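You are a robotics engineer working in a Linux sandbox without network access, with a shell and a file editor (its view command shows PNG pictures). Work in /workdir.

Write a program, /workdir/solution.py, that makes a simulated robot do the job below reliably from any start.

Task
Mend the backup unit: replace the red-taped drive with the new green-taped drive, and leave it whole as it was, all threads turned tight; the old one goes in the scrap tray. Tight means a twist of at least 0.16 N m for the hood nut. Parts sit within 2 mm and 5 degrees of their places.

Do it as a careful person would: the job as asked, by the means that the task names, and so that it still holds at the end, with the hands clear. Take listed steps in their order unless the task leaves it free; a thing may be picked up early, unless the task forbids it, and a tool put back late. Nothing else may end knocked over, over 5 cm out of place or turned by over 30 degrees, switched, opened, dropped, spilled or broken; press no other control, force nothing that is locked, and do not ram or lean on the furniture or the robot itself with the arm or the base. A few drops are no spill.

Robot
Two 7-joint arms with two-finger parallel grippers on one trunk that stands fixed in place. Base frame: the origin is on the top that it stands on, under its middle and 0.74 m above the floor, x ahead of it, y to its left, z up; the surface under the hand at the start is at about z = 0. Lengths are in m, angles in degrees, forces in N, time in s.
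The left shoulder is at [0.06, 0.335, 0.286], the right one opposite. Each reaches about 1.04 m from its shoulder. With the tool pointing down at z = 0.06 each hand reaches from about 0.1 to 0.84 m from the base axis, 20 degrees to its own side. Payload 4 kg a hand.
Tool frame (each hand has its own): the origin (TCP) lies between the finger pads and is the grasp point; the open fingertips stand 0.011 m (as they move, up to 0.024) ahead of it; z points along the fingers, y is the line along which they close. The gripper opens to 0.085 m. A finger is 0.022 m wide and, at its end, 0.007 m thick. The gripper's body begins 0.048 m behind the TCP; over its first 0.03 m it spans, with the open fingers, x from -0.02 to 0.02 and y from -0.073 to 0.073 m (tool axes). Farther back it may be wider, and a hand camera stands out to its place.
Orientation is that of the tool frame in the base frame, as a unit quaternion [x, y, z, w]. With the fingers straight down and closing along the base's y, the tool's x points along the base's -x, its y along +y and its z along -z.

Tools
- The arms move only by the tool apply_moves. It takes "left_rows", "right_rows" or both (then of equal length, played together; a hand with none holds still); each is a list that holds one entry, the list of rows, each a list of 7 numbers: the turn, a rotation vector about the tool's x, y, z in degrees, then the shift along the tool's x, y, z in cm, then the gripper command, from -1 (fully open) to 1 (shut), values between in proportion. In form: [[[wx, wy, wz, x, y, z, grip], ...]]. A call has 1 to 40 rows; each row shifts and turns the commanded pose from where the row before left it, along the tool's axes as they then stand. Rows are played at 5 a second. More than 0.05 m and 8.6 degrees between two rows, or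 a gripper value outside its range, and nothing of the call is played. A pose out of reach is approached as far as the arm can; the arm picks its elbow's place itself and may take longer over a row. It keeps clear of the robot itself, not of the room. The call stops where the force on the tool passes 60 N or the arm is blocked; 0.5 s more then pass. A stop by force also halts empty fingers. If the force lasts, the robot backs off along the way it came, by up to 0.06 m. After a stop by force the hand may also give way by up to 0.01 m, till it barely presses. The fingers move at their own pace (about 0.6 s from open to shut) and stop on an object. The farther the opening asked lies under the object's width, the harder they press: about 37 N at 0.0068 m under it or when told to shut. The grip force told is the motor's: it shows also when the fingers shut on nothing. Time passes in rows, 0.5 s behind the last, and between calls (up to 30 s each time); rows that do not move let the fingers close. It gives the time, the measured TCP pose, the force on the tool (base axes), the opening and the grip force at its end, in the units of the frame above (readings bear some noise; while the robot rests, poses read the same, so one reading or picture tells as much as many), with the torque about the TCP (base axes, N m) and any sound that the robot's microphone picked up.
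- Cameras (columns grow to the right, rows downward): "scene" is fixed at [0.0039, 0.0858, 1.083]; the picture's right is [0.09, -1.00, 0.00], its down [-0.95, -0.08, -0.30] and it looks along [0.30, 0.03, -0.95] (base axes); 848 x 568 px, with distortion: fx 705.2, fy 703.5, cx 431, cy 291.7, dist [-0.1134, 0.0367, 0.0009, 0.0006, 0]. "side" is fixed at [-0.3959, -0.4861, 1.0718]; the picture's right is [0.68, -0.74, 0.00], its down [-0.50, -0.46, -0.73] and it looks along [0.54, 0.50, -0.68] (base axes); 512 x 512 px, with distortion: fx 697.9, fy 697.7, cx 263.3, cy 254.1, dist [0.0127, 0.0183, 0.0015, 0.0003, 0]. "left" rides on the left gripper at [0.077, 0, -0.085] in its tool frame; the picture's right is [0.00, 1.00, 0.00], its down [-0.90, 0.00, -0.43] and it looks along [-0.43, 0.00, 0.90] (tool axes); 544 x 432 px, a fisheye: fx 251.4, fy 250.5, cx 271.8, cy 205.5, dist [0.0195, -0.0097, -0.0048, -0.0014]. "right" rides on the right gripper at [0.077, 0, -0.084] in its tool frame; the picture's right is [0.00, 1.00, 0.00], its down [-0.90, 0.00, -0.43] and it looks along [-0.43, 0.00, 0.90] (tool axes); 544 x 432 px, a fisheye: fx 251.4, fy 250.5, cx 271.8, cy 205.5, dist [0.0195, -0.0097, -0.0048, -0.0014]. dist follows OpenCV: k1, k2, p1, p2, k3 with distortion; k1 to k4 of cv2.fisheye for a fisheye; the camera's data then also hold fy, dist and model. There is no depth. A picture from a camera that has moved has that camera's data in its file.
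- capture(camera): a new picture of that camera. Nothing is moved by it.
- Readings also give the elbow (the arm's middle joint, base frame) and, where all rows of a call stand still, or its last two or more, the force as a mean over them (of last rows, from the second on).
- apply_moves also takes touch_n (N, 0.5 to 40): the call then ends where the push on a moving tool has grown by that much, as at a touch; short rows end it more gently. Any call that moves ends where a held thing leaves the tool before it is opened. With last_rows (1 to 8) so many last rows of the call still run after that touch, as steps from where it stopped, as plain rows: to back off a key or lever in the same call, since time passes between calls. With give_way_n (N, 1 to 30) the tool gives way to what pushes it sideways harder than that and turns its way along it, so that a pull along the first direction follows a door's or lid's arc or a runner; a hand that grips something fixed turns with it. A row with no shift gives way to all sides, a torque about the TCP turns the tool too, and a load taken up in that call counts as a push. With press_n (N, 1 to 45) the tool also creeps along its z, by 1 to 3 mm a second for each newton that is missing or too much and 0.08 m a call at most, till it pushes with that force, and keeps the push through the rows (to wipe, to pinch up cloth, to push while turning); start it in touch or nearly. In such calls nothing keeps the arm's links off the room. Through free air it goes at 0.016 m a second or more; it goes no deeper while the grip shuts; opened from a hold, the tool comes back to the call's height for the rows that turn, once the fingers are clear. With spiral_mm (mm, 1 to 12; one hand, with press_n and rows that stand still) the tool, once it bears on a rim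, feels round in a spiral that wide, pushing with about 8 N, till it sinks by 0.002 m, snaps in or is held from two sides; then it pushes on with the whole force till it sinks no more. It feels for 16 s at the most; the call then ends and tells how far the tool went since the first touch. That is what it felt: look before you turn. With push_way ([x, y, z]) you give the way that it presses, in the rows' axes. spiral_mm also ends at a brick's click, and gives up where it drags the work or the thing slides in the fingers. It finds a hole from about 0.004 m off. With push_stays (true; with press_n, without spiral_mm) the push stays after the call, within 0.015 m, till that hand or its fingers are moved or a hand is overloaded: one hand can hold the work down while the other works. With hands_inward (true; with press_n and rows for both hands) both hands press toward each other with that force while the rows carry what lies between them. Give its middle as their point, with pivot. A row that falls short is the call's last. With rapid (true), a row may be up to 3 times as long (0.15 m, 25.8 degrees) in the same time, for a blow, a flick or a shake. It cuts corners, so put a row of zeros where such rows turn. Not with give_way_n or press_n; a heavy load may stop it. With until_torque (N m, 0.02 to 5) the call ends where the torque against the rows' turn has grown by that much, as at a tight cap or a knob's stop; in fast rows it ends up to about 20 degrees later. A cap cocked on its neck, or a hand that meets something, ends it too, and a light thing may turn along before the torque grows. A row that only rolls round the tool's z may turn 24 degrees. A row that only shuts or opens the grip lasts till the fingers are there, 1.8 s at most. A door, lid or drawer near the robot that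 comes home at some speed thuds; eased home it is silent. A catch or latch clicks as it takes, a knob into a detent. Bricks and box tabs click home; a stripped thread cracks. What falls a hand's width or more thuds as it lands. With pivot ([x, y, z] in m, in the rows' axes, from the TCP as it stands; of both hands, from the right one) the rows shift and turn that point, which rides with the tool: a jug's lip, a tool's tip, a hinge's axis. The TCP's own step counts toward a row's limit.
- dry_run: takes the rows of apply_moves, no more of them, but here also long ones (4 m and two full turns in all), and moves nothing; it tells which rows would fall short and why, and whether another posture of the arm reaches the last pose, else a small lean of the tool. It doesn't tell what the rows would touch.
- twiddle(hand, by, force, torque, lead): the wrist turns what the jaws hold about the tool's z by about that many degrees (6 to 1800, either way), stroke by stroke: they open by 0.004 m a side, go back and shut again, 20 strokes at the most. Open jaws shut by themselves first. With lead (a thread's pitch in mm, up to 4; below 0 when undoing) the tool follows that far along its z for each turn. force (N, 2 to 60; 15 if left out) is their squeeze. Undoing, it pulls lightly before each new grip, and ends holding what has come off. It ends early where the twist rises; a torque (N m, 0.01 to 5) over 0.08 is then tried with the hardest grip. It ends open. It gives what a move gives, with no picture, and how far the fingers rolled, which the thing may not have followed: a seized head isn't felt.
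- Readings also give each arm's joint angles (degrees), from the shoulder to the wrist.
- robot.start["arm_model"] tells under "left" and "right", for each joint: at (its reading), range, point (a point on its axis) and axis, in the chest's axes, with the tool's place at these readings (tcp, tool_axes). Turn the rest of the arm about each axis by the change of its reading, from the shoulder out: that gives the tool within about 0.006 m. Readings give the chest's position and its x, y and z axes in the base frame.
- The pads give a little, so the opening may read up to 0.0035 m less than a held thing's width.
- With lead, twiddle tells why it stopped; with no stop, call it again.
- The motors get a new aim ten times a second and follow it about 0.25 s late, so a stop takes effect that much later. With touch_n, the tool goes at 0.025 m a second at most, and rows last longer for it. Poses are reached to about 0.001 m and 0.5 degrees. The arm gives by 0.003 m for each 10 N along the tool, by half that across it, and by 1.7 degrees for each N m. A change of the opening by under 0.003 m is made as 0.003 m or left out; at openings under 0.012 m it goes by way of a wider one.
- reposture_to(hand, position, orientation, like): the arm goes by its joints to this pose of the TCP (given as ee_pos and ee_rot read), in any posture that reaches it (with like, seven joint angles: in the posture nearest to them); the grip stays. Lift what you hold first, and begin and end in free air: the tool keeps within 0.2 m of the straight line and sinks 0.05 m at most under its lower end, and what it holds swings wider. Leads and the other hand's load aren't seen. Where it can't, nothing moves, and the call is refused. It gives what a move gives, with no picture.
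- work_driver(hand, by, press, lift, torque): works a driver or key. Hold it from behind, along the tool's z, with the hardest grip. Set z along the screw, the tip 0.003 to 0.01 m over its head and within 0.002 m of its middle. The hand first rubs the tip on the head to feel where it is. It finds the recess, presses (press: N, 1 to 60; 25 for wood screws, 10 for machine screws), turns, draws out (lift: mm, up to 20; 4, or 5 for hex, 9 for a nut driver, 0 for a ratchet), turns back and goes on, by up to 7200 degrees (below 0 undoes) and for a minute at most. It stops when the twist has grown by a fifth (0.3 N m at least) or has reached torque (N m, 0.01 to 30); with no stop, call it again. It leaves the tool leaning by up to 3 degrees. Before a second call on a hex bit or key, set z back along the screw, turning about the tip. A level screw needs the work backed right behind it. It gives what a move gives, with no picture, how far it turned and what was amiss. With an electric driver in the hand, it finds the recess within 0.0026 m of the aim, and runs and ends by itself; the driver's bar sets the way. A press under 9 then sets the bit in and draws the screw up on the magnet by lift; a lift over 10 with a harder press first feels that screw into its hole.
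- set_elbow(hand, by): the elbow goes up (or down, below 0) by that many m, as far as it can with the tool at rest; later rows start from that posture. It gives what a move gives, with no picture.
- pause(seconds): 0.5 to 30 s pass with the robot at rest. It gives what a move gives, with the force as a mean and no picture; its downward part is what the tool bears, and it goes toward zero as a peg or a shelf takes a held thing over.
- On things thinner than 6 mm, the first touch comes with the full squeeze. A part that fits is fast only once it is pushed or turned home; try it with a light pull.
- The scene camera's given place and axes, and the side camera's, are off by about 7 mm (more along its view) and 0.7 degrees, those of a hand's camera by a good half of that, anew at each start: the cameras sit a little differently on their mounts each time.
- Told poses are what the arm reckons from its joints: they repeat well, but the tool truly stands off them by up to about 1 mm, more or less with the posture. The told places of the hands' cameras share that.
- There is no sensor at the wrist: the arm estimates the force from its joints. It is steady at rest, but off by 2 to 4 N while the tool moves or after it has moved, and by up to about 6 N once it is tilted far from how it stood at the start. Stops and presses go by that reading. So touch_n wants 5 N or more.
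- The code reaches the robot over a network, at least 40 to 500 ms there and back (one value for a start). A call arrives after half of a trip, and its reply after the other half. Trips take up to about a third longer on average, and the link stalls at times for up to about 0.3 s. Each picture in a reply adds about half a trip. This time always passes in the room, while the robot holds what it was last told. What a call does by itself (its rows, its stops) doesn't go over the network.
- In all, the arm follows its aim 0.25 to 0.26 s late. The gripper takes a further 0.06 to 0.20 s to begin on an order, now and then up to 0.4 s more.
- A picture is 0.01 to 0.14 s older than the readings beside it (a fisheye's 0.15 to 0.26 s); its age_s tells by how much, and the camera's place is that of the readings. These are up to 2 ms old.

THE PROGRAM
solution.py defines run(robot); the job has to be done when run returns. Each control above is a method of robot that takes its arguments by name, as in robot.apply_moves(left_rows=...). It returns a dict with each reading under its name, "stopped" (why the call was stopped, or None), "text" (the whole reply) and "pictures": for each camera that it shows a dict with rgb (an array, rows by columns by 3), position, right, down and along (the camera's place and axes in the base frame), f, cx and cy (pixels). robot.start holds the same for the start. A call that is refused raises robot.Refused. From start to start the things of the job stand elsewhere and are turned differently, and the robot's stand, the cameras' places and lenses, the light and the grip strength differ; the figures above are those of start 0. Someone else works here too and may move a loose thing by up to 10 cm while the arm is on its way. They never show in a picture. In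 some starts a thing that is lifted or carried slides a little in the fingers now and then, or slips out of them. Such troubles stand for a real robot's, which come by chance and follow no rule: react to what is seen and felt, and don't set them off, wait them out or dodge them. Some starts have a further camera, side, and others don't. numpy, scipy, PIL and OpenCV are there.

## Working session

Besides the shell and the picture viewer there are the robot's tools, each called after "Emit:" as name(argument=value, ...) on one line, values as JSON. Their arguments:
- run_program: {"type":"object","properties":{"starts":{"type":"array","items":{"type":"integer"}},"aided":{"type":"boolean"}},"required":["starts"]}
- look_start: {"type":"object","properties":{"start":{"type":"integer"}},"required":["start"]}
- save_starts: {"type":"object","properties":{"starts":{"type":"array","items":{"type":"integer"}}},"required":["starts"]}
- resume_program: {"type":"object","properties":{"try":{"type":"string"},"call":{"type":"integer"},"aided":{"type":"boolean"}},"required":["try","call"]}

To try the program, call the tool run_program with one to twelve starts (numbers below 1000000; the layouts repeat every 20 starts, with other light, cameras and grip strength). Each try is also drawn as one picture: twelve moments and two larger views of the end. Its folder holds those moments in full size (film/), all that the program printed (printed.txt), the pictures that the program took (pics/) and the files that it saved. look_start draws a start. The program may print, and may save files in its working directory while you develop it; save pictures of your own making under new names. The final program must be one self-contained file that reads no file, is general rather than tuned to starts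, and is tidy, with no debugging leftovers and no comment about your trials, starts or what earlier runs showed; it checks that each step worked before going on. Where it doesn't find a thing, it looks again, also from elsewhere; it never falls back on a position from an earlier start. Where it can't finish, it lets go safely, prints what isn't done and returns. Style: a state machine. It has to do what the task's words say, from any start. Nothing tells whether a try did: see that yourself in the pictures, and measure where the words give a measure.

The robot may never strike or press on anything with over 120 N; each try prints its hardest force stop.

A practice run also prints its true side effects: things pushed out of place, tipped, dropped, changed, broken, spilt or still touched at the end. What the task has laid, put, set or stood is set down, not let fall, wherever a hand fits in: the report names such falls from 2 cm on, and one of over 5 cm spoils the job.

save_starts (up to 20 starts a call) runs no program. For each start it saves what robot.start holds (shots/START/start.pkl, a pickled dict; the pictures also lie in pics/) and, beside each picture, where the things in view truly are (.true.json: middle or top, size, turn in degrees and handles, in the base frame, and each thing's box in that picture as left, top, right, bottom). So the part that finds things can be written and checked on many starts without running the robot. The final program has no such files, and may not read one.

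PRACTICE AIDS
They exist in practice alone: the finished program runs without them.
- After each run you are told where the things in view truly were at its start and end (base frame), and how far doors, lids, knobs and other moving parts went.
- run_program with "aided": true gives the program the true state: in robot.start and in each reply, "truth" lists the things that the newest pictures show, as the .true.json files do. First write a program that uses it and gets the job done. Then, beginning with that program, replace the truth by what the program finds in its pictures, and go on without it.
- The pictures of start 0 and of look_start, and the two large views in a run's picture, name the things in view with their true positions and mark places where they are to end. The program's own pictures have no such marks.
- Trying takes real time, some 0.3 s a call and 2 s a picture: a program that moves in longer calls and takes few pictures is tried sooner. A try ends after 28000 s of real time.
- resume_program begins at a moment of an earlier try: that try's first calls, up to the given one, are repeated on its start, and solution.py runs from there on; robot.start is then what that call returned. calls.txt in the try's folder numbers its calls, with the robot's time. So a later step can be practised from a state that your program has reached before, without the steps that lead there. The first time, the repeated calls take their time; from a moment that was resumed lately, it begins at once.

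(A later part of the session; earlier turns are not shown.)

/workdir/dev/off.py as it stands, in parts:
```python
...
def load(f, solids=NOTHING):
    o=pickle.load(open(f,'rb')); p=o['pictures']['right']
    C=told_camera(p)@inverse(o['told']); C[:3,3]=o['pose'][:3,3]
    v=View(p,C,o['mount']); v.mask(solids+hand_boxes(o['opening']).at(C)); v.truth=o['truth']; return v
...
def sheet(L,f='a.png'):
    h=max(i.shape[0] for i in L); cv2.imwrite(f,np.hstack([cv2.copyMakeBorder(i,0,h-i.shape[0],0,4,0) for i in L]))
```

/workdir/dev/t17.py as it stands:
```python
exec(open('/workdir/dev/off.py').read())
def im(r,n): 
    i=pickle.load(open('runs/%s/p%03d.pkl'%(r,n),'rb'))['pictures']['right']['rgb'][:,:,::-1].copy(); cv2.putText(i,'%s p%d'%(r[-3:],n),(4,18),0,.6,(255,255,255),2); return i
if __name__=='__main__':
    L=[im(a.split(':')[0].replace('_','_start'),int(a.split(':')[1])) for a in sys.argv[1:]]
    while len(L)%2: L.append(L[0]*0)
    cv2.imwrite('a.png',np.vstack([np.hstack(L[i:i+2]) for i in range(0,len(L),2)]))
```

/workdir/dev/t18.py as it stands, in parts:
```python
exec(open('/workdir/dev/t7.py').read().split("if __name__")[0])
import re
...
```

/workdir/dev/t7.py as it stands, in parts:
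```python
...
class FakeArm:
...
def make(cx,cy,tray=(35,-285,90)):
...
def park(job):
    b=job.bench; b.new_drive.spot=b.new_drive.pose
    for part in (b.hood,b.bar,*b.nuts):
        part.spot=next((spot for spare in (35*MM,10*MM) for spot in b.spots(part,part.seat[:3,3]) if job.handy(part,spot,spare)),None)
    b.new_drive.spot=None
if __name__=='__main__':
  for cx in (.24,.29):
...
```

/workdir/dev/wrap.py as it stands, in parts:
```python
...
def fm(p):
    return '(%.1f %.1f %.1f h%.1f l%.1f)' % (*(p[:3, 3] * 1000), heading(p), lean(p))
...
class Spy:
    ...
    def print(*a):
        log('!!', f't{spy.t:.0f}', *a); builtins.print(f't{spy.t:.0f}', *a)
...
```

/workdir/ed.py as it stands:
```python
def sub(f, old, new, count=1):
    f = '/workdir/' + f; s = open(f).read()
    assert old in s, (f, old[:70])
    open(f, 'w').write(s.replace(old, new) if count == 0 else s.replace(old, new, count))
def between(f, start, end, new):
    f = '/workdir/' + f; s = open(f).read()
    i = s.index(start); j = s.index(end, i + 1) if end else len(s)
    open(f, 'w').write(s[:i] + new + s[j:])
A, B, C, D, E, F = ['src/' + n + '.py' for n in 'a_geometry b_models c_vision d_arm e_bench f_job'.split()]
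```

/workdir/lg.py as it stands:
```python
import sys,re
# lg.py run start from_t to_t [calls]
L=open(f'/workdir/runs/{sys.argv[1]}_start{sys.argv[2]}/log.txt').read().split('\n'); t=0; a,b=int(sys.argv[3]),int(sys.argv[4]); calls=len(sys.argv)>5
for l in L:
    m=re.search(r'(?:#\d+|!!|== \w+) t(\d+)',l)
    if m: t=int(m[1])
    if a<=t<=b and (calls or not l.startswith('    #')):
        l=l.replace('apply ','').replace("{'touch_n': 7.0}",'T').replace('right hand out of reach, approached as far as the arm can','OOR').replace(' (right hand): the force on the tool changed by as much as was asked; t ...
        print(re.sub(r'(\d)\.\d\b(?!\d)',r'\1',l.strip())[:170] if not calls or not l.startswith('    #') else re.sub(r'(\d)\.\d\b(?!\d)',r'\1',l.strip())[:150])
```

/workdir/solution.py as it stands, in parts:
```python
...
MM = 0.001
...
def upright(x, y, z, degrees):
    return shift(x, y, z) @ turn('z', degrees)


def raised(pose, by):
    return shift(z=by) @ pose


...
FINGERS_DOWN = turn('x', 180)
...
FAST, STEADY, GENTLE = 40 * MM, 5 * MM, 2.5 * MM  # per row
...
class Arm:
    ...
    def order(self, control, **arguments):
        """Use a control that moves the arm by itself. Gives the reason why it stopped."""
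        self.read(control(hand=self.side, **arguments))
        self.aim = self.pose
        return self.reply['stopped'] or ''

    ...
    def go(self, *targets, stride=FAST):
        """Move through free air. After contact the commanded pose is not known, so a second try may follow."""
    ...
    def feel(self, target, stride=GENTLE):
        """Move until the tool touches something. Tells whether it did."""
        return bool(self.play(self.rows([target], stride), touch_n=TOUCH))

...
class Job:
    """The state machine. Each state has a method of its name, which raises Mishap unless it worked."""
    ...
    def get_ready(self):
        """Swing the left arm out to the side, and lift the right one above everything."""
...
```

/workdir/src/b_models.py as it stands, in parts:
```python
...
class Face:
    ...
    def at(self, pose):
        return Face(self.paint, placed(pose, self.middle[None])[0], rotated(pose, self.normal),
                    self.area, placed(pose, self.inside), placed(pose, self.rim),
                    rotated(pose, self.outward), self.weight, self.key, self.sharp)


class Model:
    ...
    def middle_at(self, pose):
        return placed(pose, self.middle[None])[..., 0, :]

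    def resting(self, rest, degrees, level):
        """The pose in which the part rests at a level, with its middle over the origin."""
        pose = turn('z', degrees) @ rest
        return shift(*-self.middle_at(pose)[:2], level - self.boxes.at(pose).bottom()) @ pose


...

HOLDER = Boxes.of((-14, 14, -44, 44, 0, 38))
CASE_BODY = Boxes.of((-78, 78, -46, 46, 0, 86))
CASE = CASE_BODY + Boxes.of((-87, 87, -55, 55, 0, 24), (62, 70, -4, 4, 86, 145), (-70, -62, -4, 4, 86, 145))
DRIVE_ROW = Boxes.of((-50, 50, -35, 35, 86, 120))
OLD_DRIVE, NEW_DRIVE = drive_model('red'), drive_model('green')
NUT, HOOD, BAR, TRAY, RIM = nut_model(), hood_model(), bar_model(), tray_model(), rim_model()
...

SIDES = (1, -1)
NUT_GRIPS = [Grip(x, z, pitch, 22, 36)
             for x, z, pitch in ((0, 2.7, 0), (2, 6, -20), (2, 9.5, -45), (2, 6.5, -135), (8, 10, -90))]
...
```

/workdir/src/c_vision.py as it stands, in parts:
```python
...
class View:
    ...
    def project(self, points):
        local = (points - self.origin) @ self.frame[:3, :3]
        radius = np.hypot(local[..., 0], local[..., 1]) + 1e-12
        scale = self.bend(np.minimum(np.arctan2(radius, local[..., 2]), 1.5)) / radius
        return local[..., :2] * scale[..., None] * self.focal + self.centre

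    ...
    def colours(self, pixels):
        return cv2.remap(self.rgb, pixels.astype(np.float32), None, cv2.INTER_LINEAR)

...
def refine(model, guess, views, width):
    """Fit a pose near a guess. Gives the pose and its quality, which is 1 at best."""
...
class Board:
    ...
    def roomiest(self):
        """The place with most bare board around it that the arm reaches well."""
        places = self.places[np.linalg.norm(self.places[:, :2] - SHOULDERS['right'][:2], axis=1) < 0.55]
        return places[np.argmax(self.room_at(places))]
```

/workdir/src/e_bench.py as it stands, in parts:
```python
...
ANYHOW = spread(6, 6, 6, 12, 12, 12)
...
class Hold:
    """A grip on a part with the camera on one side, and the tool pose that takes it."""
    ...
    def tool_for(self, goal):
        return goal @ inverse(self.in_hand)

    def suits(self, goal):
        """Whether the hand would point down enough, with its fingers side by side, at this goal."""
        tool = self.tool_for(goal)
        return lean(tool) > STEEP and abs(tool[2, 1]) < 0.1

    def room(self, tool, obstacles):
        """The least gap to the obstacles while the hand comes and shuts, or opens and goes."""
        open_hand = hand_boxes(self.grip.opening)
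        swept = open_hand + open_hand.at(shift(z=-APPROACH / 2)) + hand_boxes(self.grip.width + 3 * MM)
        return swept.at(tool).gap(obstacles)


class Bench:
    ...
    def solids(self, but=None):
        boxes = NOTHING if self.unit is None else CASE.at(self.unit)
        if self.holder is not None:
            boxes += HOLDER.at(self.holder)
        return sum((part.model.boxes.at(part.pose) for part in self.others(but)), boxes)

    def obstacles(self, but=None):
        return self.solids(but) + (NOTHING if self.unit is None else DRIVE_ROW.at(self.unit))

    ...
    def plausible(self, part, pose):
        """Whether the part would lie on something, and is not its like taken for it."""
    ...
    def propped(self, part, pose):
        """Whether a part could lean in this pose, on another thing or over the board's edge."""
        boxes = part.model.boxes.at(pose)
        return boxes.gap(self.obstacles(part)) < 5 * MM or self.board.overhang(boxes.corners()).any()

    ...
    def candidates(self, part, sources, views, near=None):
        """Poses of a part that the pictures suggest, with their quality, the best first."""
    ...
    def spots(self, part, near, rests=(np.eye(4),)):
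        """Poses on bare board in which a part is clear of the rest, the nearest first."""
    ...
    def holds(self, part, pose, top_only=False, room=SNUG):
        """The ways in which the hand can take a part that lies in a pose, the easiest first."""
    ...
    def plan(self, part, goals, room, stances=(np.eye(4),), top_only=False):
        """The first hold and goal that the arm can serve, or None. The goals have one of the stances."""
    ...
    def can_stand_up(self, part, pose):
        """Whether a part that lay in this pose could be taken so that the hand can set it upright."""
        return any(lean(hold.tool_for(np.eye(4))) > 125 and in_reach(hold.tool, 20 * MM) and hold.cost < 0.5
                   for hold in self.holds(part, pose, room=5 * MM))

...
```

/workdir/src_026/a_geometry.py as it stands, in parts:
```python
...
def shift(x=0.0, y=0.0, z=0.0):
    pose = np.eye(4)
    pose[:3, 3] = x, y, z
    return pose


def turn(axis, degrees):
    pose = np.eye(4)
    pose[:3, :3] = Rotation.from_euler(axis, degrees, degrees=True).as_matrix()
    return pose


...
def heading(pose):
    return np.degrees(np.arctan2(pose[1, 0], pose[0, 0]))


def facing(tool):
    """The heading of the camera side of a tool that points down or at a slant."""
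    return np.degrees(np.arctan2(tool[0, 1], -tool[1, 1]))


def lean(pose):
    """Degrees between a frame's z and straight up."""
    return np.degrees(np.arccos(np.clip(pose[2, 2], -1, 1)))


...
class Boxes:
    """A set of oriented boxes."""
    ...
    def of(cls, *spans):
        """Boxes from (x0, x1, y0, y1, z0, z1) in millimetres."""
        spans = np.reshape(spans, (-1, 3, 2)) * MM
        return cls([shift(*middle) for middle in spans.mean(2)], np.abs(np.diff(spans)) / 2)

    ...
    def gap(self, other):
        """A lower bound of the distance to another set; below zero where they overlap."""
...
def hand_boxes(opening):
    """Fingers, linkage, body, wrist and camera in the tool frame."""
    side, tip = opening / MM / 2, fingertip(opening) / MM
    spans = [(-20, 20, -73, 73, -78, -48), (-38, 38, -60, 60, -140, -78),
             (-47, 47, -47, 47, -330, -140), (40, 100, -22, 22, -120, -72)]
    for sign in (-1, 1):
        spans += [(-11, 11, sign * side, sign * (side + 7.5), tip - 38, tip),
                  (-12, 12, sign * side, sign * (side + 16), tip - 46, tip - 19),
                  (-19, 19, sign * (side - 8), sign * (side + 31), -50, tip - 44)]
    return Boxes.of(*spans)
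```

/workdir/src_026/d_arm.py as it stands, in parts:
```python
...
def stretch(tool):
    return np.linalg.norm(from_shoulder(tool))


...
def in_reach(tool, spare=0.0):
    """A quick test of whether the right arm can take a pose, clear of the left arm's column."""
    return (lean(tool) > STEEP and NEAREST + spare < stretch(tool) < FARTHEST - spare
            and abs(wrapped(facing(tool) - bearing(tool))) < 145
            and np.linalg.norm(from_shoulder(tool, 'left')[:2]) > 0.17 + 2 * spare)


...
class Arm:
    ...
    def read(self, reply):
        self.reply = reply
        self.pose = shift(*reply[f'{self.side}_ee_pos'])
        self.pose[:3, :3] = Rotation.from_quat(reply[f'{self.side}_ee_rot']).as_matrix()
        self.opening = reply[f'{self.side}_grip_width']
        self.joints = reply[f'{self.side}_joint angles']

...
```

```bash
cd /workdir && python3 dev/t17.py 027_130:84 027_131:104 027_132:71 027_133:47 027_134:70 027_135:137 && python3 lg.py 027 131 1015 1032 c | cut -c1-140;  python3 lg.py 027 130 860 890 c | grep '#' | cut -c1-140; python3 lg.py 027 135 665 680 c | grep -E '#|dry' | cut -c1-140
```

```text
#341 t1016  p=(306 229 174) w=85/0 F=(0 0 1) j7=-64
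#343 t1020  p=(307 199 159) w=85/0 F=(0 0 1) j7=16
cands p102 [((307 230 7 h-144 l0), 1), ((307 230 7 h-150 l0), 0.99), ((307 230 7 h-148 l0), 0.99)]
searched p102 left hood nut (307 230 7 h-144 l0) err=(0 -0 -0) true yaw -71 tilt 0
find p102 left hood nut q=1.00 (307 230 7 h-144 l0) err=(0 -0 -0) true yaw -71 tilt 0
take left hood nut 0 (307 230 34 h96 l180)
#347 t1029  p=(307 229 79) w=36/0 F=(0 1 1) j7=20
there p103 left hood nut q=0.97 True (307 230 7 h-144 l0) err=(0 -0 -0) true yaw -71 tilt 0
#349 t1032 T p=(307 230 50) w=36/0 F=(0 2 2) j7=20 stopped in row 9 TOUCH on the rows line, as far along as the tool got
!! t1032 fit left nut: the fingers met something on their way to the left hood nut
== RECOVER t1032 #349
#244 t861  p=(470 83 297) w=85/0 F=(-1 -0 -0) j7=40
#246 t869  p=(482 110 158) w=85/0 F=(1 1 1) j7=-44
#248 t874  p=(483 80 159) w=85/0 F=(-1 0 -1) j7=37
#250 t882  p=(482 111 87) w=0/18 F=(-1 -1 -0) j7=34
#251 t885 T p=(482 111 41) w=0/19 F=(-0 -0 2) j7=34 stopped in row 11 TOUCH on the rows line, as far along as the tool got
#252 t888 {press_n: 7} p=(483 91 41) w=0/14 F=(-0 5 7) j7=35
#253 t889  p=(482 86 81) w=0/18 F=(1 1 1) j7=35
#254 t890  p=(482 91 85) w=0/19 F=(0 1 1) j7=35
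#158 t665  p=(225 154 152) w=85/0 F=(-0 -0 -0) j7=4
#160 t667  p=(224 244 119) w=85/0 F=(-0 0 -1) j7=3
#162 t670  p=(224 249 86) w=0/26 F=(-1 -1 -1) j7=4
#163 t673 T p=(224 249 42) w=0/26 F=(-1 -1 0) j7=2 stopped in row 11 TOUCH on the rows line, as far along as the tool got
#164 t675 {press_n: 7} p=(244 262 42) w=0/23 F=(-6 -2 6) j7=4
#165 t677  p=(246 260 82) w=0/26 F=(-1 1 -2) j7=5
#166 t677  p=(244 263 87) w=0/26 F=(-1 0 -2) j7=5
#167 t680  p=(246 232 299) w=85/0 F=(0 -0 -1) j7=10
```

View /workdir/a.png

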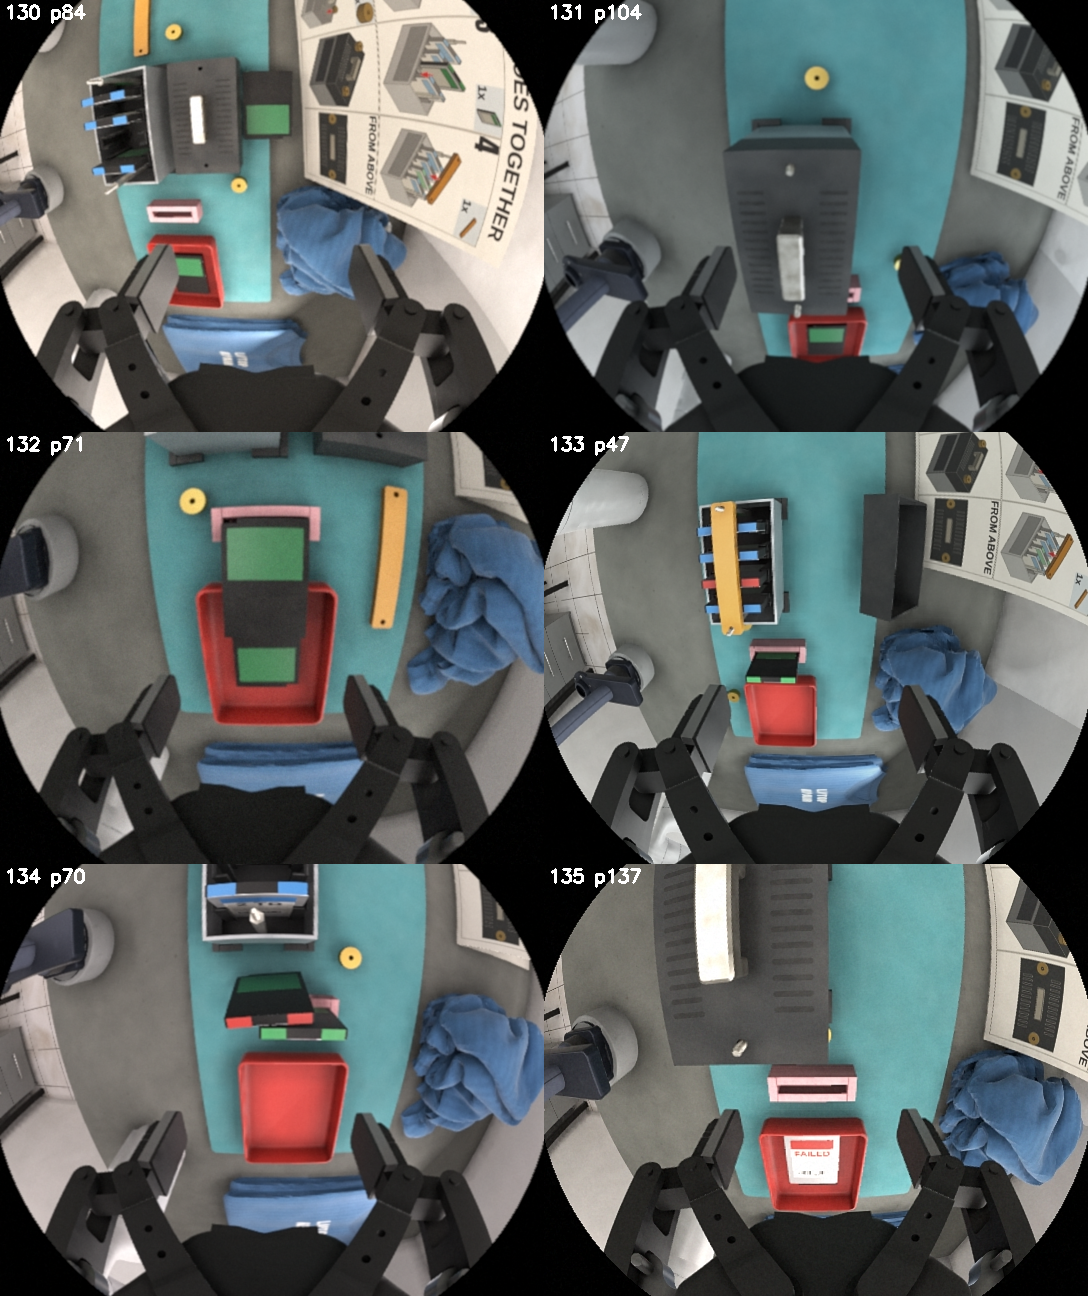

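```bash
cd /workdir && for f in runs/0{1,2}*_start*/log.txt; do grep -B2 -H "left the tool" $f | grep '#' | sed -E 's/runs\/([0-9]+)_start([0-9]+)\/log.txt./\1_\2/; s/apply//; s/F=.*j7=-?[0-9]+//' | cut -c1-150 | tail -2; done 2>/dev/null | head -40; grep -h "touch_n" runs/027_start131/log.txt | tail -8 | cut -c1-120
```

```text
017_3    #133 t619   p=(289.6 85.4 121.1) w=70.0  heard: pop
017_3    #134 t621   p=(289.6 84.6 228.9) w=0.0  stopped in row 4 (right hand): the held thing left the tool; the commanded pose is now the measured o
018_1    #83 t552   p=(290.1 265.7 184.8) w=20.8  
018_1    #84 t557   p=(438.4 -59.9 168.4) w=0.0  stopped in row 25 (right hand): the held thing left the tool; the commanded pose is now the measured 
018_15    #292 t905   p=(363.4 225.6 34.1) w=22.3  
018_15    #294 t907   p=(363.5 225.3 48.8) w=0.0  stopped in row 3 (right hand): the held thing left the tool; the commanded pose is now the measured 
021_66    #251 t786   p=(364.7 252.6 109.5) w=70.0/44  
021_66    #252 t789   p=(363.9 276.2 140.8) w=0.0/36  stopped in row 12 (right hand): the held thing left the tool; the commanded pose is now the meas
021_75    #104 t585   p=(240.2 166.0 184.1) w=22.4/39  
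021_75    #105 t587   p=(249.8 171.1 193.5) w=0.0/28  stopped in row 4 (right hand): the held thing left the tool; the commanded pose is now the measu
021_78== RECOVER t752 #218 
021_78    #219 t753   p=(144.2 -12.9 61.2) w=0.0/37  stopped in row 3 (right hand): the held thing left the tool; the commanded pose is now the measur
025_113    #285 t831   p=(414.5 196.2 96.7) w=16.0/35  
025_113    #286 t833   p=(414.4 195.7 232.2) w=0.0/24  stopped in row 4 (right hand): the held thing left the tool; the commanded pose is now the meas
025_119    #222 t759   p=(325.0 -49.9 109.3) w=70.0/30  
025_119    #223 t761   p=(325.1 -49.5 229.5) w=0.0/23  stopped in row 4 (right hand): the held thing left the tool; the commanded pose is now the meas
025_127    #112 t580   p=(289.9 65.0 184.2) w=22.4/45  
025_127    #113 t584   p=(255.6 108.6 213.9) w=0.0/33  heard: thud | stopped in row 18 (right hand): the held thing left the tool; the commanded pose 
    #336 t995 apply {'touch_n': 7.0} p=(291.6 231.0 53.4) w=0.0/29 F=(-0 -0 4) j7=16 stopped in row 11 (right hand): the
    #349 t1032 apply {'touch_n': 7.0} p=(307.5 230.1 50.4) w=36.0/0 F=(0 2 2) j7=20 stopped in row 9 (right hand): the f
    #359 t1047 apply {'touch_n': 7.0} p=(307.2 230.6 50.2) w=36.5/0 F=(0 1 3) j7=7 stopped in row 8 (right hand): the fo
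    #369 t1061 apply {'touch_n': 7.0} p=(307.4 229.6 50.4) w=36.5/0 F=(-1 0 5) j7=7 stopped in row 8 (right hand): the f
    #379 t1076 apply {'touch_n': 7.0} p=(307.5 230.2 50.6) w=36.0/0 F=(-1 1 3) j7=20 stopped in row 8 (right hand): the 
    #389 t1090 apply {'touch_n': 7.0} p=(307.7 230.2 50.3) w=36.5/0 F=(-0 0 3) j7=7 stopped in row 9 (right hand): the f
    #399 t1105 apply {'touch_n': 7.0} p=(307.5 229.8 50.6) w=35.5/0 F=(2 -1 3) j7=20 stopped in row 8 (right hand): the 
    #409 t1120 apply {'touch_n': 7.0} p=(307.5 230.0 50.4) w=36.0/0 F=(1 1 2) j7=7 stopped in row 9 (right hand): the fo
```

```bash
cd /workdir && ls runs/027_start131/film runs/027_start131/pics | head -40 | tr '\n' ' '; python3 -c "
from PIL import Image
import glob
for f in sorted(glob.glob('runs/027_start131/film/*'))[-2:]: print(f, Image.open(f).size)
"
```

```text
runs/027_start131/film: 00_0s.png 01_18s.png 02_43s.png 03_62s.png 04_87s.png 05_233s.png 06_345s.png 07_591s.png 08_694s.png 09_813s.png 10_1002s.png 11_1124s.png  runs/027_start131/pics: 000_left.json 000_left.png 000_right.json 000_right.png 000_scene.json 000_scene.png 000_side.json 000_side.png 003_scene.json 003_scene.png 004_side.json 004_side.png 006_right.json 006_right.png 010_right.json 010_right.png 013_right.json 013_right.png 015_right.json 015_right.png 018_right.json 018_right.png 020_right.json 020_right.png 023_right.json runs/027_start131/film/10_1002s.png (640, 400)
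runs/027_start131/film/11_1124s.png (640, 400)
```

View /workdir/start0/pics/000_side.png

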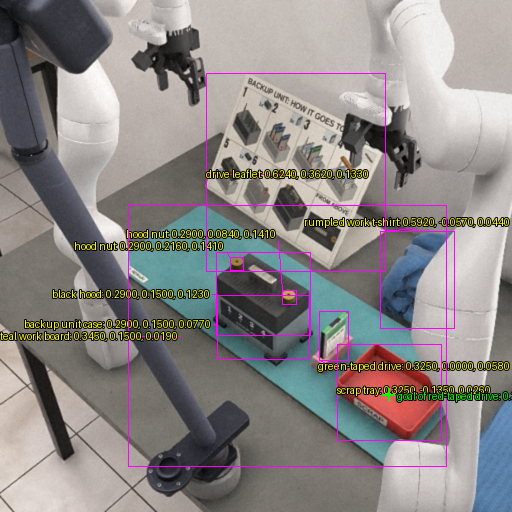

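```bash
cd /workdir && cat src/[a-f]_*.py > solution.py && cat >> solution.py <<'EOF'

def run(robot):
    job = Job(robot); job.get_ready(); arm = job.arm
    c = np.array([t for t in robot.start['truth'] if t['name'] == 'black hood'][0]['centre'])
    arm.go(upright(c[0] + .12, c[1], .3, 0) @ FINGERS_DOWN); arm.order(robot.set_elbow, by=0.3)
    arm.asked_opening = 0.036
    for face, ds in ((0, (24, 32, 40, 46, 52, 58, 64, 72)), (45, (44, 52, 60, 68)), (90, (44, 52, 60, 68, 76, 84)), (-90, (52, 68))):
        out = []
        for d in ds:
            top = upright(c[0] + .046 + d * MM, c[1] + 0.0, .125, face) @ FINGERS_DOWN
            arm.go(raised(arm.aim, max(0, .2 - arm.aim[2, 3])), raised(top, .075), top)
            hit = arm.feel(raised(top, -.092), STEADY)
            out.append((d, round((0.133 - arm.pose[2, 3]) * 1000) if hit else None))
        print(face, out)
    arm.go(raised(arm.aim, .17))
EOF
python3 -c "import solution"
```

```text
(no output)
```

Emit:
run_program(starts=[135], aided=true)

```text
start 135: the program ran to its end; ended at 131 s after 45 calls; force stops 0; side effects: none; picture: runs/028_start135/film.png
truly, at the start (base frame, m): black hood middle [0.24, 0.1, 0.123], turned -90.0 degrees; green-taped drive middle [0.275, -0.05, 0.058], turned -90.0 degrees; hood nut middle [0.24, 0.166, 0.141], turned -90.0 degrees; hood nut middle [0.24, 0.034, 0.141], turned -90.0 degrees; scrap top [0.275, -0.185, 0.012], turned -90.0 degrees; drive leaflet middle [0.565, 0.214, 0.133], turned -86.0 degrees; rumpled work t-shirt middle [0.542, -0.107, 0.044], its own corners (two of the hem, then the upper outer ends) [[0.448, -0.115, 0.003], [0.552, -0.089, 0.002], [0.461, -0.236, 0.012], [0.473, -0.048, 0.001]], the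 middle of its top edge [0.652, -0.139, 0.005], 12% lying open; backup unit case middle [0.24, 0.1, 0.077], turned -90.0 degrees; scrap tray middle [0.275, -0.185, 0.026], turned -90.0 degrees; teal work board middle [0.295, 0.1, 0.019], turned -90.0 degrees
truly, at the end (base frame, m): black hood middle [0.24, 0.1, 0.123], turned -90.0 degrees; green-taped drive middle [0.275, -0.05, 0.058], turned -90.0 degrees; hood nut middle [0.24, 0.166, 0.141], turned -90.0 degrees; hood nut middle [0.24, 0.034, 0.141], turned -90.0 degrees; scrap top [0.275, -0.185, 0.012], turned -90.0 degrees; backup unit case middle [0.24, 0.1, 0.077], turned -90.0 degrees; teal work board middle [0.295, 0.1, 0.019], turned -90.0 degrees; drive leaflet middle [0.565, 0.214, 0.133], turned -86.0 degrees; rumpled work t-shirt middle [0.542, -0.107, 0.044], its own corners (two of the hem, then the upper outer ends) [[0.448, -0.115, 0.003], [0.552, -0.089, 0.002], [0.461, -0.236, 0.012], [0.473, -0.048, 0.001]], the middle of its top edge [0.652, -0.139, 0.005], 12% lying open; scrap tray middle [0.275, -0.185, 0.026], turned -90.0 degrees
0 [(24, 83), (32, 83), (40, 83), (46, 83), (52, 83), (58, None), (64, None), (72, None)]
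45 [(44, 32), (52, 55), (60, None), (68, None)]
90 [(44, 21), (52, 36), (60, 50), (68, None), (76, None), (84, None)]
-90 [(52, 36), (68, None)]
```

```bash
cd /workdir && cat > e9.py <<'EOF'
from ed import *
sub(A,'''"""Fingers, linkage, body, wrist and camera in the tool frame."""''','''"""Body, wrist, camera, connector, fingers and linkage in the tool frame."""''')
sub(A,"""    spans = [(-20, 20, -73, 73, -78, -48), (-38, 38, -60, 60, -140, -78),
             (-47, 47, -47, 47, -330, -140), (40, 100, -22, 22, -120, -72)]""",
"""    knuckles = min(side + 42, 73)
    spans = [(-20, 20, -knuckles - 3, knuckles + 3, -78, -48), (-19, 19, -knuckles, knuckles, -48, -34),
             (-38, 38, -60, 60, -140, -78), (-47, 47, -47, 47, -330, -140),
             (40, 100, -22, 22, -120, -72), (-58, -38, -15, 15, -140, -82)]""")
EOF
cat > dev/t21.py <<'EOF'
exec(open('/workdir/dev/t7.py').read().split("if __name__")[0])
FakeArm.can_reach=lambda s,t: True
def sh(m,p,q): return (np.round(m.middle_at(p)*1000).astype(int).tolist(),np.round(p[2,:3],2).tolist(),round(float(q),2))
job=make(.24,.15); b=job.bench; d=b.new_drive
b.hood.pose=upright(.364,.147,.008,90); b.bar.pose=upright(.397,-.029,.008,90); b.nuts[0].pose=upright(.21,.024,.008,0); b.nuts[1].pose=upright(.3,.283,.008,0)
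b.old_drive.pose=upright(.275,-.123,0,-83)@OLD_DRIVE.resting(turn('y',90),0,.012)
V=[load('runs/027_start132/p%03d.pkl'%n,b.solids(d)) for n in (70,71)]
d.pose=b.candidates(d,V,V)[0][0]; print(sh(NEW_DRIVE,d.pose,0))
print('holds',[(d.grips.index(h.grip),round(h.cost,2)) for h in b.holds(d,d.pose)])
for i,g in enumerate(d.grips):
    for side in (0,180):
        h=Hold(d,d.pose,g,side)
        if lean(h.tool)>118: print(i,side,in_reach(h.tool),[round(h.room(h.tool,o)*1000,1) for o in (TRAY.boxes.at(b.tray.pose),HOLDER.at(b.holder),b.obstacles(d))],end='; ')
print()
job=make(.24,.05); b=job.bench; d=b.old_drive
b.hood.pose=upright(.319,.312,.008,-162); b.bar.pose=upright(.204,.23,.008,90); b.nuts[0].pose=upright(.334,-.041,.008,0); b.nuts[1].pose=upright(.332,.182,.008,0)
V=[load('runs/027_start134/p%03d.pkl'%n,b.solids(d)) for n in (69,70)]
print([sh(OLD_DRIVE,*f) for f in b.candidates(d,V,V,near=upright(.248,-.092,.008,94))[:4]])
for a in (-15,15):
    p,q=refine(OLD_DRIVE,shift(.247,-.079,.058)@turn('z',94)@turn('y',a)@shift(z=-.05),V,ANYHOW); print(sh(OLD_DRIVE,p,q),b.plausible(d,p),b.propped(d,p),OLD_DRIVE.boxes.at(p).gap(NEW_DRIVE.boxes.at(b.new_drive.pose)),[d.grips.index(h.grip) for h in b.holds(d,p)])
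v=load('runs/027_start133/p047.pkl'); v2=load('runs/027_start131/p104.pkl')
def ortho(v,c,z):
    t=np.arange(-110,110,.5)*MM; G=np.dstack(np.meshgrid(c[0]+t,c[1]-t,z)); im=v.colours(v.project(G)).astype(np.uint8)[:,:,::-1].copy()
    for k in range(-100,101,20): cv2.line(im,(220+2*k,0),(220+2*k,8),(0,0,255)); cv2.line(im,(0,220+2*k),(8,220+2*k),(0,0,255))
    return im
sheet([ortho(v,(.29,.2),.02),ortho(v2,(.29,.1),.02),ortho(load('runs/027_start132/p071.pkl'),(.275,0),.034)])
EOF
python3 e9.py; python3 dev/t21.py
```

```text
([274, -45, 46], [0.99, 0.02, 0.13], 0.0)
holds [(7, np.float64(0.33)), (9, np.float64(0.46)), (11, np.float64(0.53))]
1 0 False [np.float64(7.6), np.float64(40.5), np.float64(7.6)]; 1 180 False [np.float64(7.6), np.float64(40.5), np.float64(7.6)]; 3 0 False [np.float64(9.5), np.float64(56.5), np.float64(9.5)]; 3 180 False [np.float64(9.5), np.float64(56.5), np.float64(9.5)]; 5 0 True [np.float64(24.5), np.float64(5.0), np.float64(-34.5)]; 5 180 False [np.float64(24.5), np.float64(5.0), np.float64(-29.5)]; 7 0 True [np.float64(0.9), np.float64(20.6), np.float64(0.9)]; 7 180 False [np.float64(0.9), np.float64(20.6), np.float64(0.9)]; 9 0 True [np.float64(18.6), np.float64(0.6), np.float64(0.6)]; 9 180 False [np.float64(18.6), np.float64(0.6), np.float64(0.6)]; 11 0 True [np.float64(0.9), np.float64(39.6), np.float64(0.9)]; 11 180 False [np.float64(0.9), np.float64(39.6), np.float64(0.9)]; 
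[([249, -92, 57], [0.0, -0.0, 1.0], 0.9), ([249, -92, 57], [0.0, -0.0, 1.0], 0.89), ([249, -92, 57], [0.0, -0.0, 1.0], 0.89), ([249, -92, 57], [0.0, -0.0, 1.0], 0.89)]
([248, -80, 58], [0.25, -0.0, 0.97], 0.88) True True -0.003069699560213761 []
([248, -80, 58], [0.25, -0.0, 0.97], 0.88) True True -0.0030551915856386856 []
```

View /workdir/a.png

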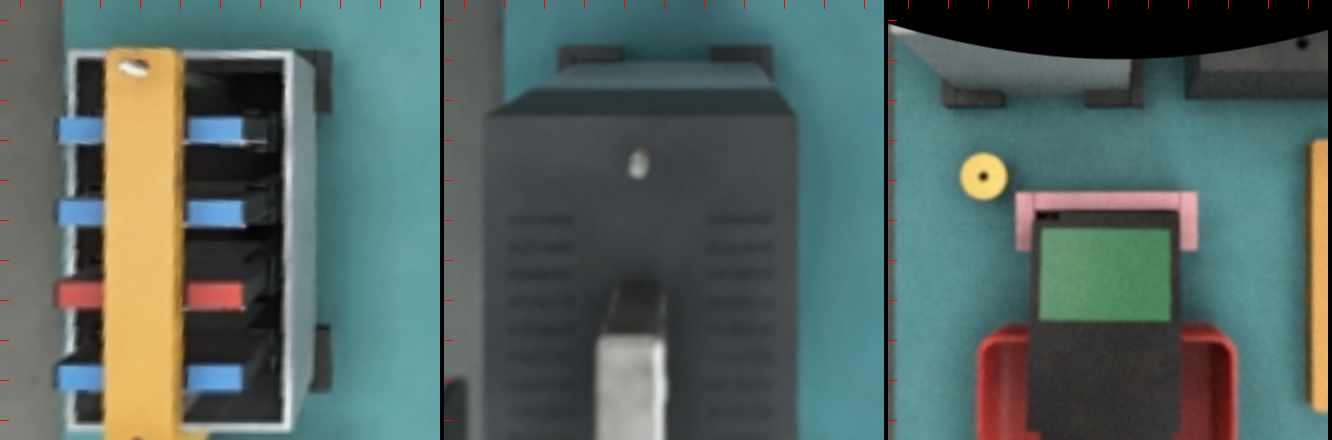

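```bash
cd /workdir && cat > e10.py <<'EOF'
from ed import *
sub(B,"""CASE = CASE_BODY + Boxes.of((-87, 87, -55, 55, 0, 24), (62, 70, -4, 4, 86, 145), (-70, -62, -4, 4, 86, 145))""",
"""CASE = CASE_BODY + Boxes.of((62, 70, -4, 4, 86, 145), (-70, -62, -4, 4, 86, 145),
                            *[(54 * x, 87 * x, 22 * y, 55 * y, 0, 24) for x in SIDES for y in SIDES])""")
sub(B,"SIDES = (1, -1)\n","")
sub(B,"HOLDER = Boxes","SIDES = (1, -1)\nHOLDER = Boxes")
sub(A,"""np.abs(np.diff(spans)) / 2)""","""np.abs(np.diff(spans)) / 2)""")
EOF
python3 e10.py; cat > dev/t22.py <<'EOF'
exec(open('/workdir/dev/t7.py').read().split("if __name__")[0])
FakeArm.can_reach=lambda s,t: True
import multiprocessing as mp
def one(a):
    cx,cy=a; job=make(cx,cy); park(job); b=job.bench; d=b.new_drive
    for p in (b.hood,b.bar,*b.nuts): p.pose,p.spot=p.spot,None
    d.pose=shift(cx+.035,cy-.195,0)@NEW_DRIVE.resting(turn('y',-90),90,.042)
    t=time.time(); S=list(b.spots(d,b.board.roomiest(),NEW_DRIVE.sides))[::3]
    G=[s for s in S if b.can_stand_up(d,s)]
    G2=[s for s in S if any(h.suits(np.eye(4)) for h in b.holds(d,s,room=2*MM))]
    pl=b.plan(d,G,2*MM,NEW_DRIVE.sides); pl2=b.plan(d,G2,2*MM,NEW_DRIVE.sides)
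    return cx,cy,['%d %d h%d'%(*((p.pose[:2,3]-[cx,cy])*1000),heading(p.pose)) for p in (b.hood,b.bar,*b.nuts)],len(S),len(G),bool(pl),len(G2),bool(pl2),int(time.time()-t)
with mp.Pool(2) as P:
    for r in P.map(one,[(x,y) for x in (.24,.29) for y in (0,.05,.1,.15,.2)]): print(r)
EOF
OMP_NUM_THREADS=1 python3 dev/t22.py
```

```text
(0.24, 0, ['124 -4 h89', '4 180 h89', '147 -116 h89', '76 131 h89'], 339, 67, True, 70, True, 6)
(0.24, 0.05, ['124 -4 h89', '36 180 h89', '147 -116 h89', '92 132 h89'], 215, 39, True, 41, True, 2)
(0.24, 0.1, ['124 -4 h89', '60 180 h89', '147 -116 h89', '124 107 h89'], 246, 20, False, 24, False, 1)
(0.24, 0.15, ['124 -4 h89', '147 -180 h89', '-60 -188 h0', '76 131 h89'], 898, 103, False, 116, False, 4)
(0.24, 0.2, ['124 -4 h89', '147 -180 h89', '-60 -188 h0', '-60 -252 h0'], 1204, 87, False, 114, False, 4)
(0.29, 0, ['124 -4 h89', '4 180 h89', '147 -116 h89', '-51 148 h89'], 458, 61, True, 81, True, 7)
(0.29, 0.05, ['124 -4 h89', '4 180 h89', '147 -116 h89', '76 132 h89'], 319, 65, True, 68, True, 3)
(0.29, 0.1, ['124 -4 h89', '4 180 h89', '147 -116 h89', '76 131 h89'], 324, 66, True, 69, True, 2)
(0.29, 0.15, ['124 -4 h89', '147 -180 h89', '-60 -188 h0', '147 -284 h89'], 1225, 110, True, 116, True, 7)
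(0.29, 0.2, ['124 -4 h89', '147 -180 h89', '-60 -188 h0', '-60 -252 h0'], 1204, 90, True, 103, True, 5)
```

```bash
cd /workdir && cat > dev/t23.py <<'EOF'
exec(open('/workdir/dev/t7.py').read().split("if __name__")[0])
from collections import Counter
FakeArm.can_reach=lambda s,t: True
cx,cy=.24,.15; job=make(cx,cy); park(job); b=job.bench; d=b.new_drive
for p in (b.hood,b.bar,*b.nuts): p.pose,p.spot=p.spot,None
d.pose=shift(cx+.035,cy-.195,0)@NEW_DRIVE.resting(turn('y',-90),90,.042)
H=b.holds(d,d.pose); print([(d.grips.index(h.grip),int(facing(h.tool))) for h in H],d.pose[:3,2].round(1))
S=list(b.spots(d,b.board.roomiest(),NEW_DRIVE.sides))[::3]
G=[s for s in S if b.can_stand_up(d,s)]
C=Counter()
for s in G:
    h=H[0]; t=h.tool_for(s)
    if h.suits(s): C[(tuple(s[:3,2].round().astype(int).tolist()),int(s[2,0]),int(facing(t)),bool(in_reach(t)),bool(in_reach(raised(t,.05))),bool(h.room(t,b.obstacles(d)+b.fence)>.002),bool(h.room(t,b.board.boxes)>-MM))]+=1
print(C); M=np.array([NEW_DRIVE.middle_at(s) for s in G]); print(M.min(0),M.max(0))
print([ (fm(s),round(stretch(H[0].tool_for(s)),3)) for s in G if H[0].suits(s)][:6])
EOF
python3 dev/t23.py; cat dev/kin.py | head -40
```

```text
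[(9, 89), (7, 89), (11, 89), (7, -90), (11, -90)] [-0. -1.  0.]
Counter({((0, -1, 0), 1, 89, False, False, True, True): 49})
[0.23 0.37 0.01] [0.38 0.46 0.01]
[('(356.0 420.0 13.0 h90.0 l90.0)', np.float64(0.785)), ('(364.0 428.0 13.0 h90.0 l90.0)', np.float64(0.795)), ('(348.0 428.0 13.0 h90.0 l90.0)', np.float64(0.789)), ('(332.0 428.0 13.0 h90.0 l90.0)', np.float64(0.783)), ('(372.0 436.0 13.0 h90.0 l90.0)', np.float64(0.806)), ('(348.0 436.0 13.0 h90.0 l90.0)', np.float64(0.797))]
import numpy as np, pickle
from scipy.spatial.transform import Rotation as Rot
from scipy.optimize import least_squares
s=pickle.load(open('/workdir/shots/0/start.pkl','rb'))
def fk(h,q):
    m=s['arm_model'][h]; R=np.eye(3); t=np.zeros(3); pts=[]
    for a,p,ax,qq in zip(m['at'],m['point'],m['axis'],q):
        p=np.array(p); pts.append(R@p+t)
        Ri=Rot.from_rotvec(np.array(ax)/np.linalg.norm(ax)*np.radians(qq-a)).as_matrix()
        t=t+R@(p-Ri@p); R=R@Ri
    c=np.array(s['chest position'])
    return R@np.array(m['tcp'])+t+c, R@np.array(m['tool_axes']).T, np.array(pts)+c
def ik(h,p,R,q0,w=0.002):
    m=s['arm_model'][h]; lo,hi=np.array(m['range']).T
    def f(q):
        a,b,_=fk(h,q)
        return np.r_[(a-p)*1000,(Rot.from_matrix(b)*R.inv()).as_rotvec(degrees=True)*3,w*(q-q0)]
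    r=least_squares(f,np.clip(q0,lo+1,hi-1),bounds=(lo,hi)); return r.x,np.abs(r.fun[:6]).max()
if __name__=='__main__':
    def down(yaw=0.0, tilt=0.0):
        return Rot.from_euler('z', yaw, degrees=True) * Rot.from_quat([0, 1, 0, 0]) * Rot.from_euler('y', tilt, degrees=True)
    np.set_printoptions(precision=2,suppress=True,linewidth=150)
    print(fk('right',[23.7, 46.6, -69.2, 88.5, 43.9, 76.3, 171.8])[:2])
    for p in [(0.29,0.266,0.22),(0.29,0.2,0.3),(0.24,-0.016,0.16),(0.42,0.25,0.08),(0.42,0.3,0.15),(0.42,-0.1,0.03),(0.275,-0.235,0.12),(0.325,-0.285,0.12)]:
        q,e=ik('right',np.array(p),down(-90),np.array([50,30,0,80,0,70,50.]))
        print(p,q,round(e,2),fk('right',q)[2][3])
    for tilt in (-65,65):
      for p in [(0.325,-0.325,0.05),(0.275,-0.275,0.05),(0.325,-0.125,0.05)]:
        q,e=ik('right',np.array(p),down(-90,tilt),np.array([0,30,0,100,0,70,0.]))
        print(tilt,down(-90,tilt).as_matrix()[:,2],p,q,round(e,2),fk('right',q)[2][3])
```

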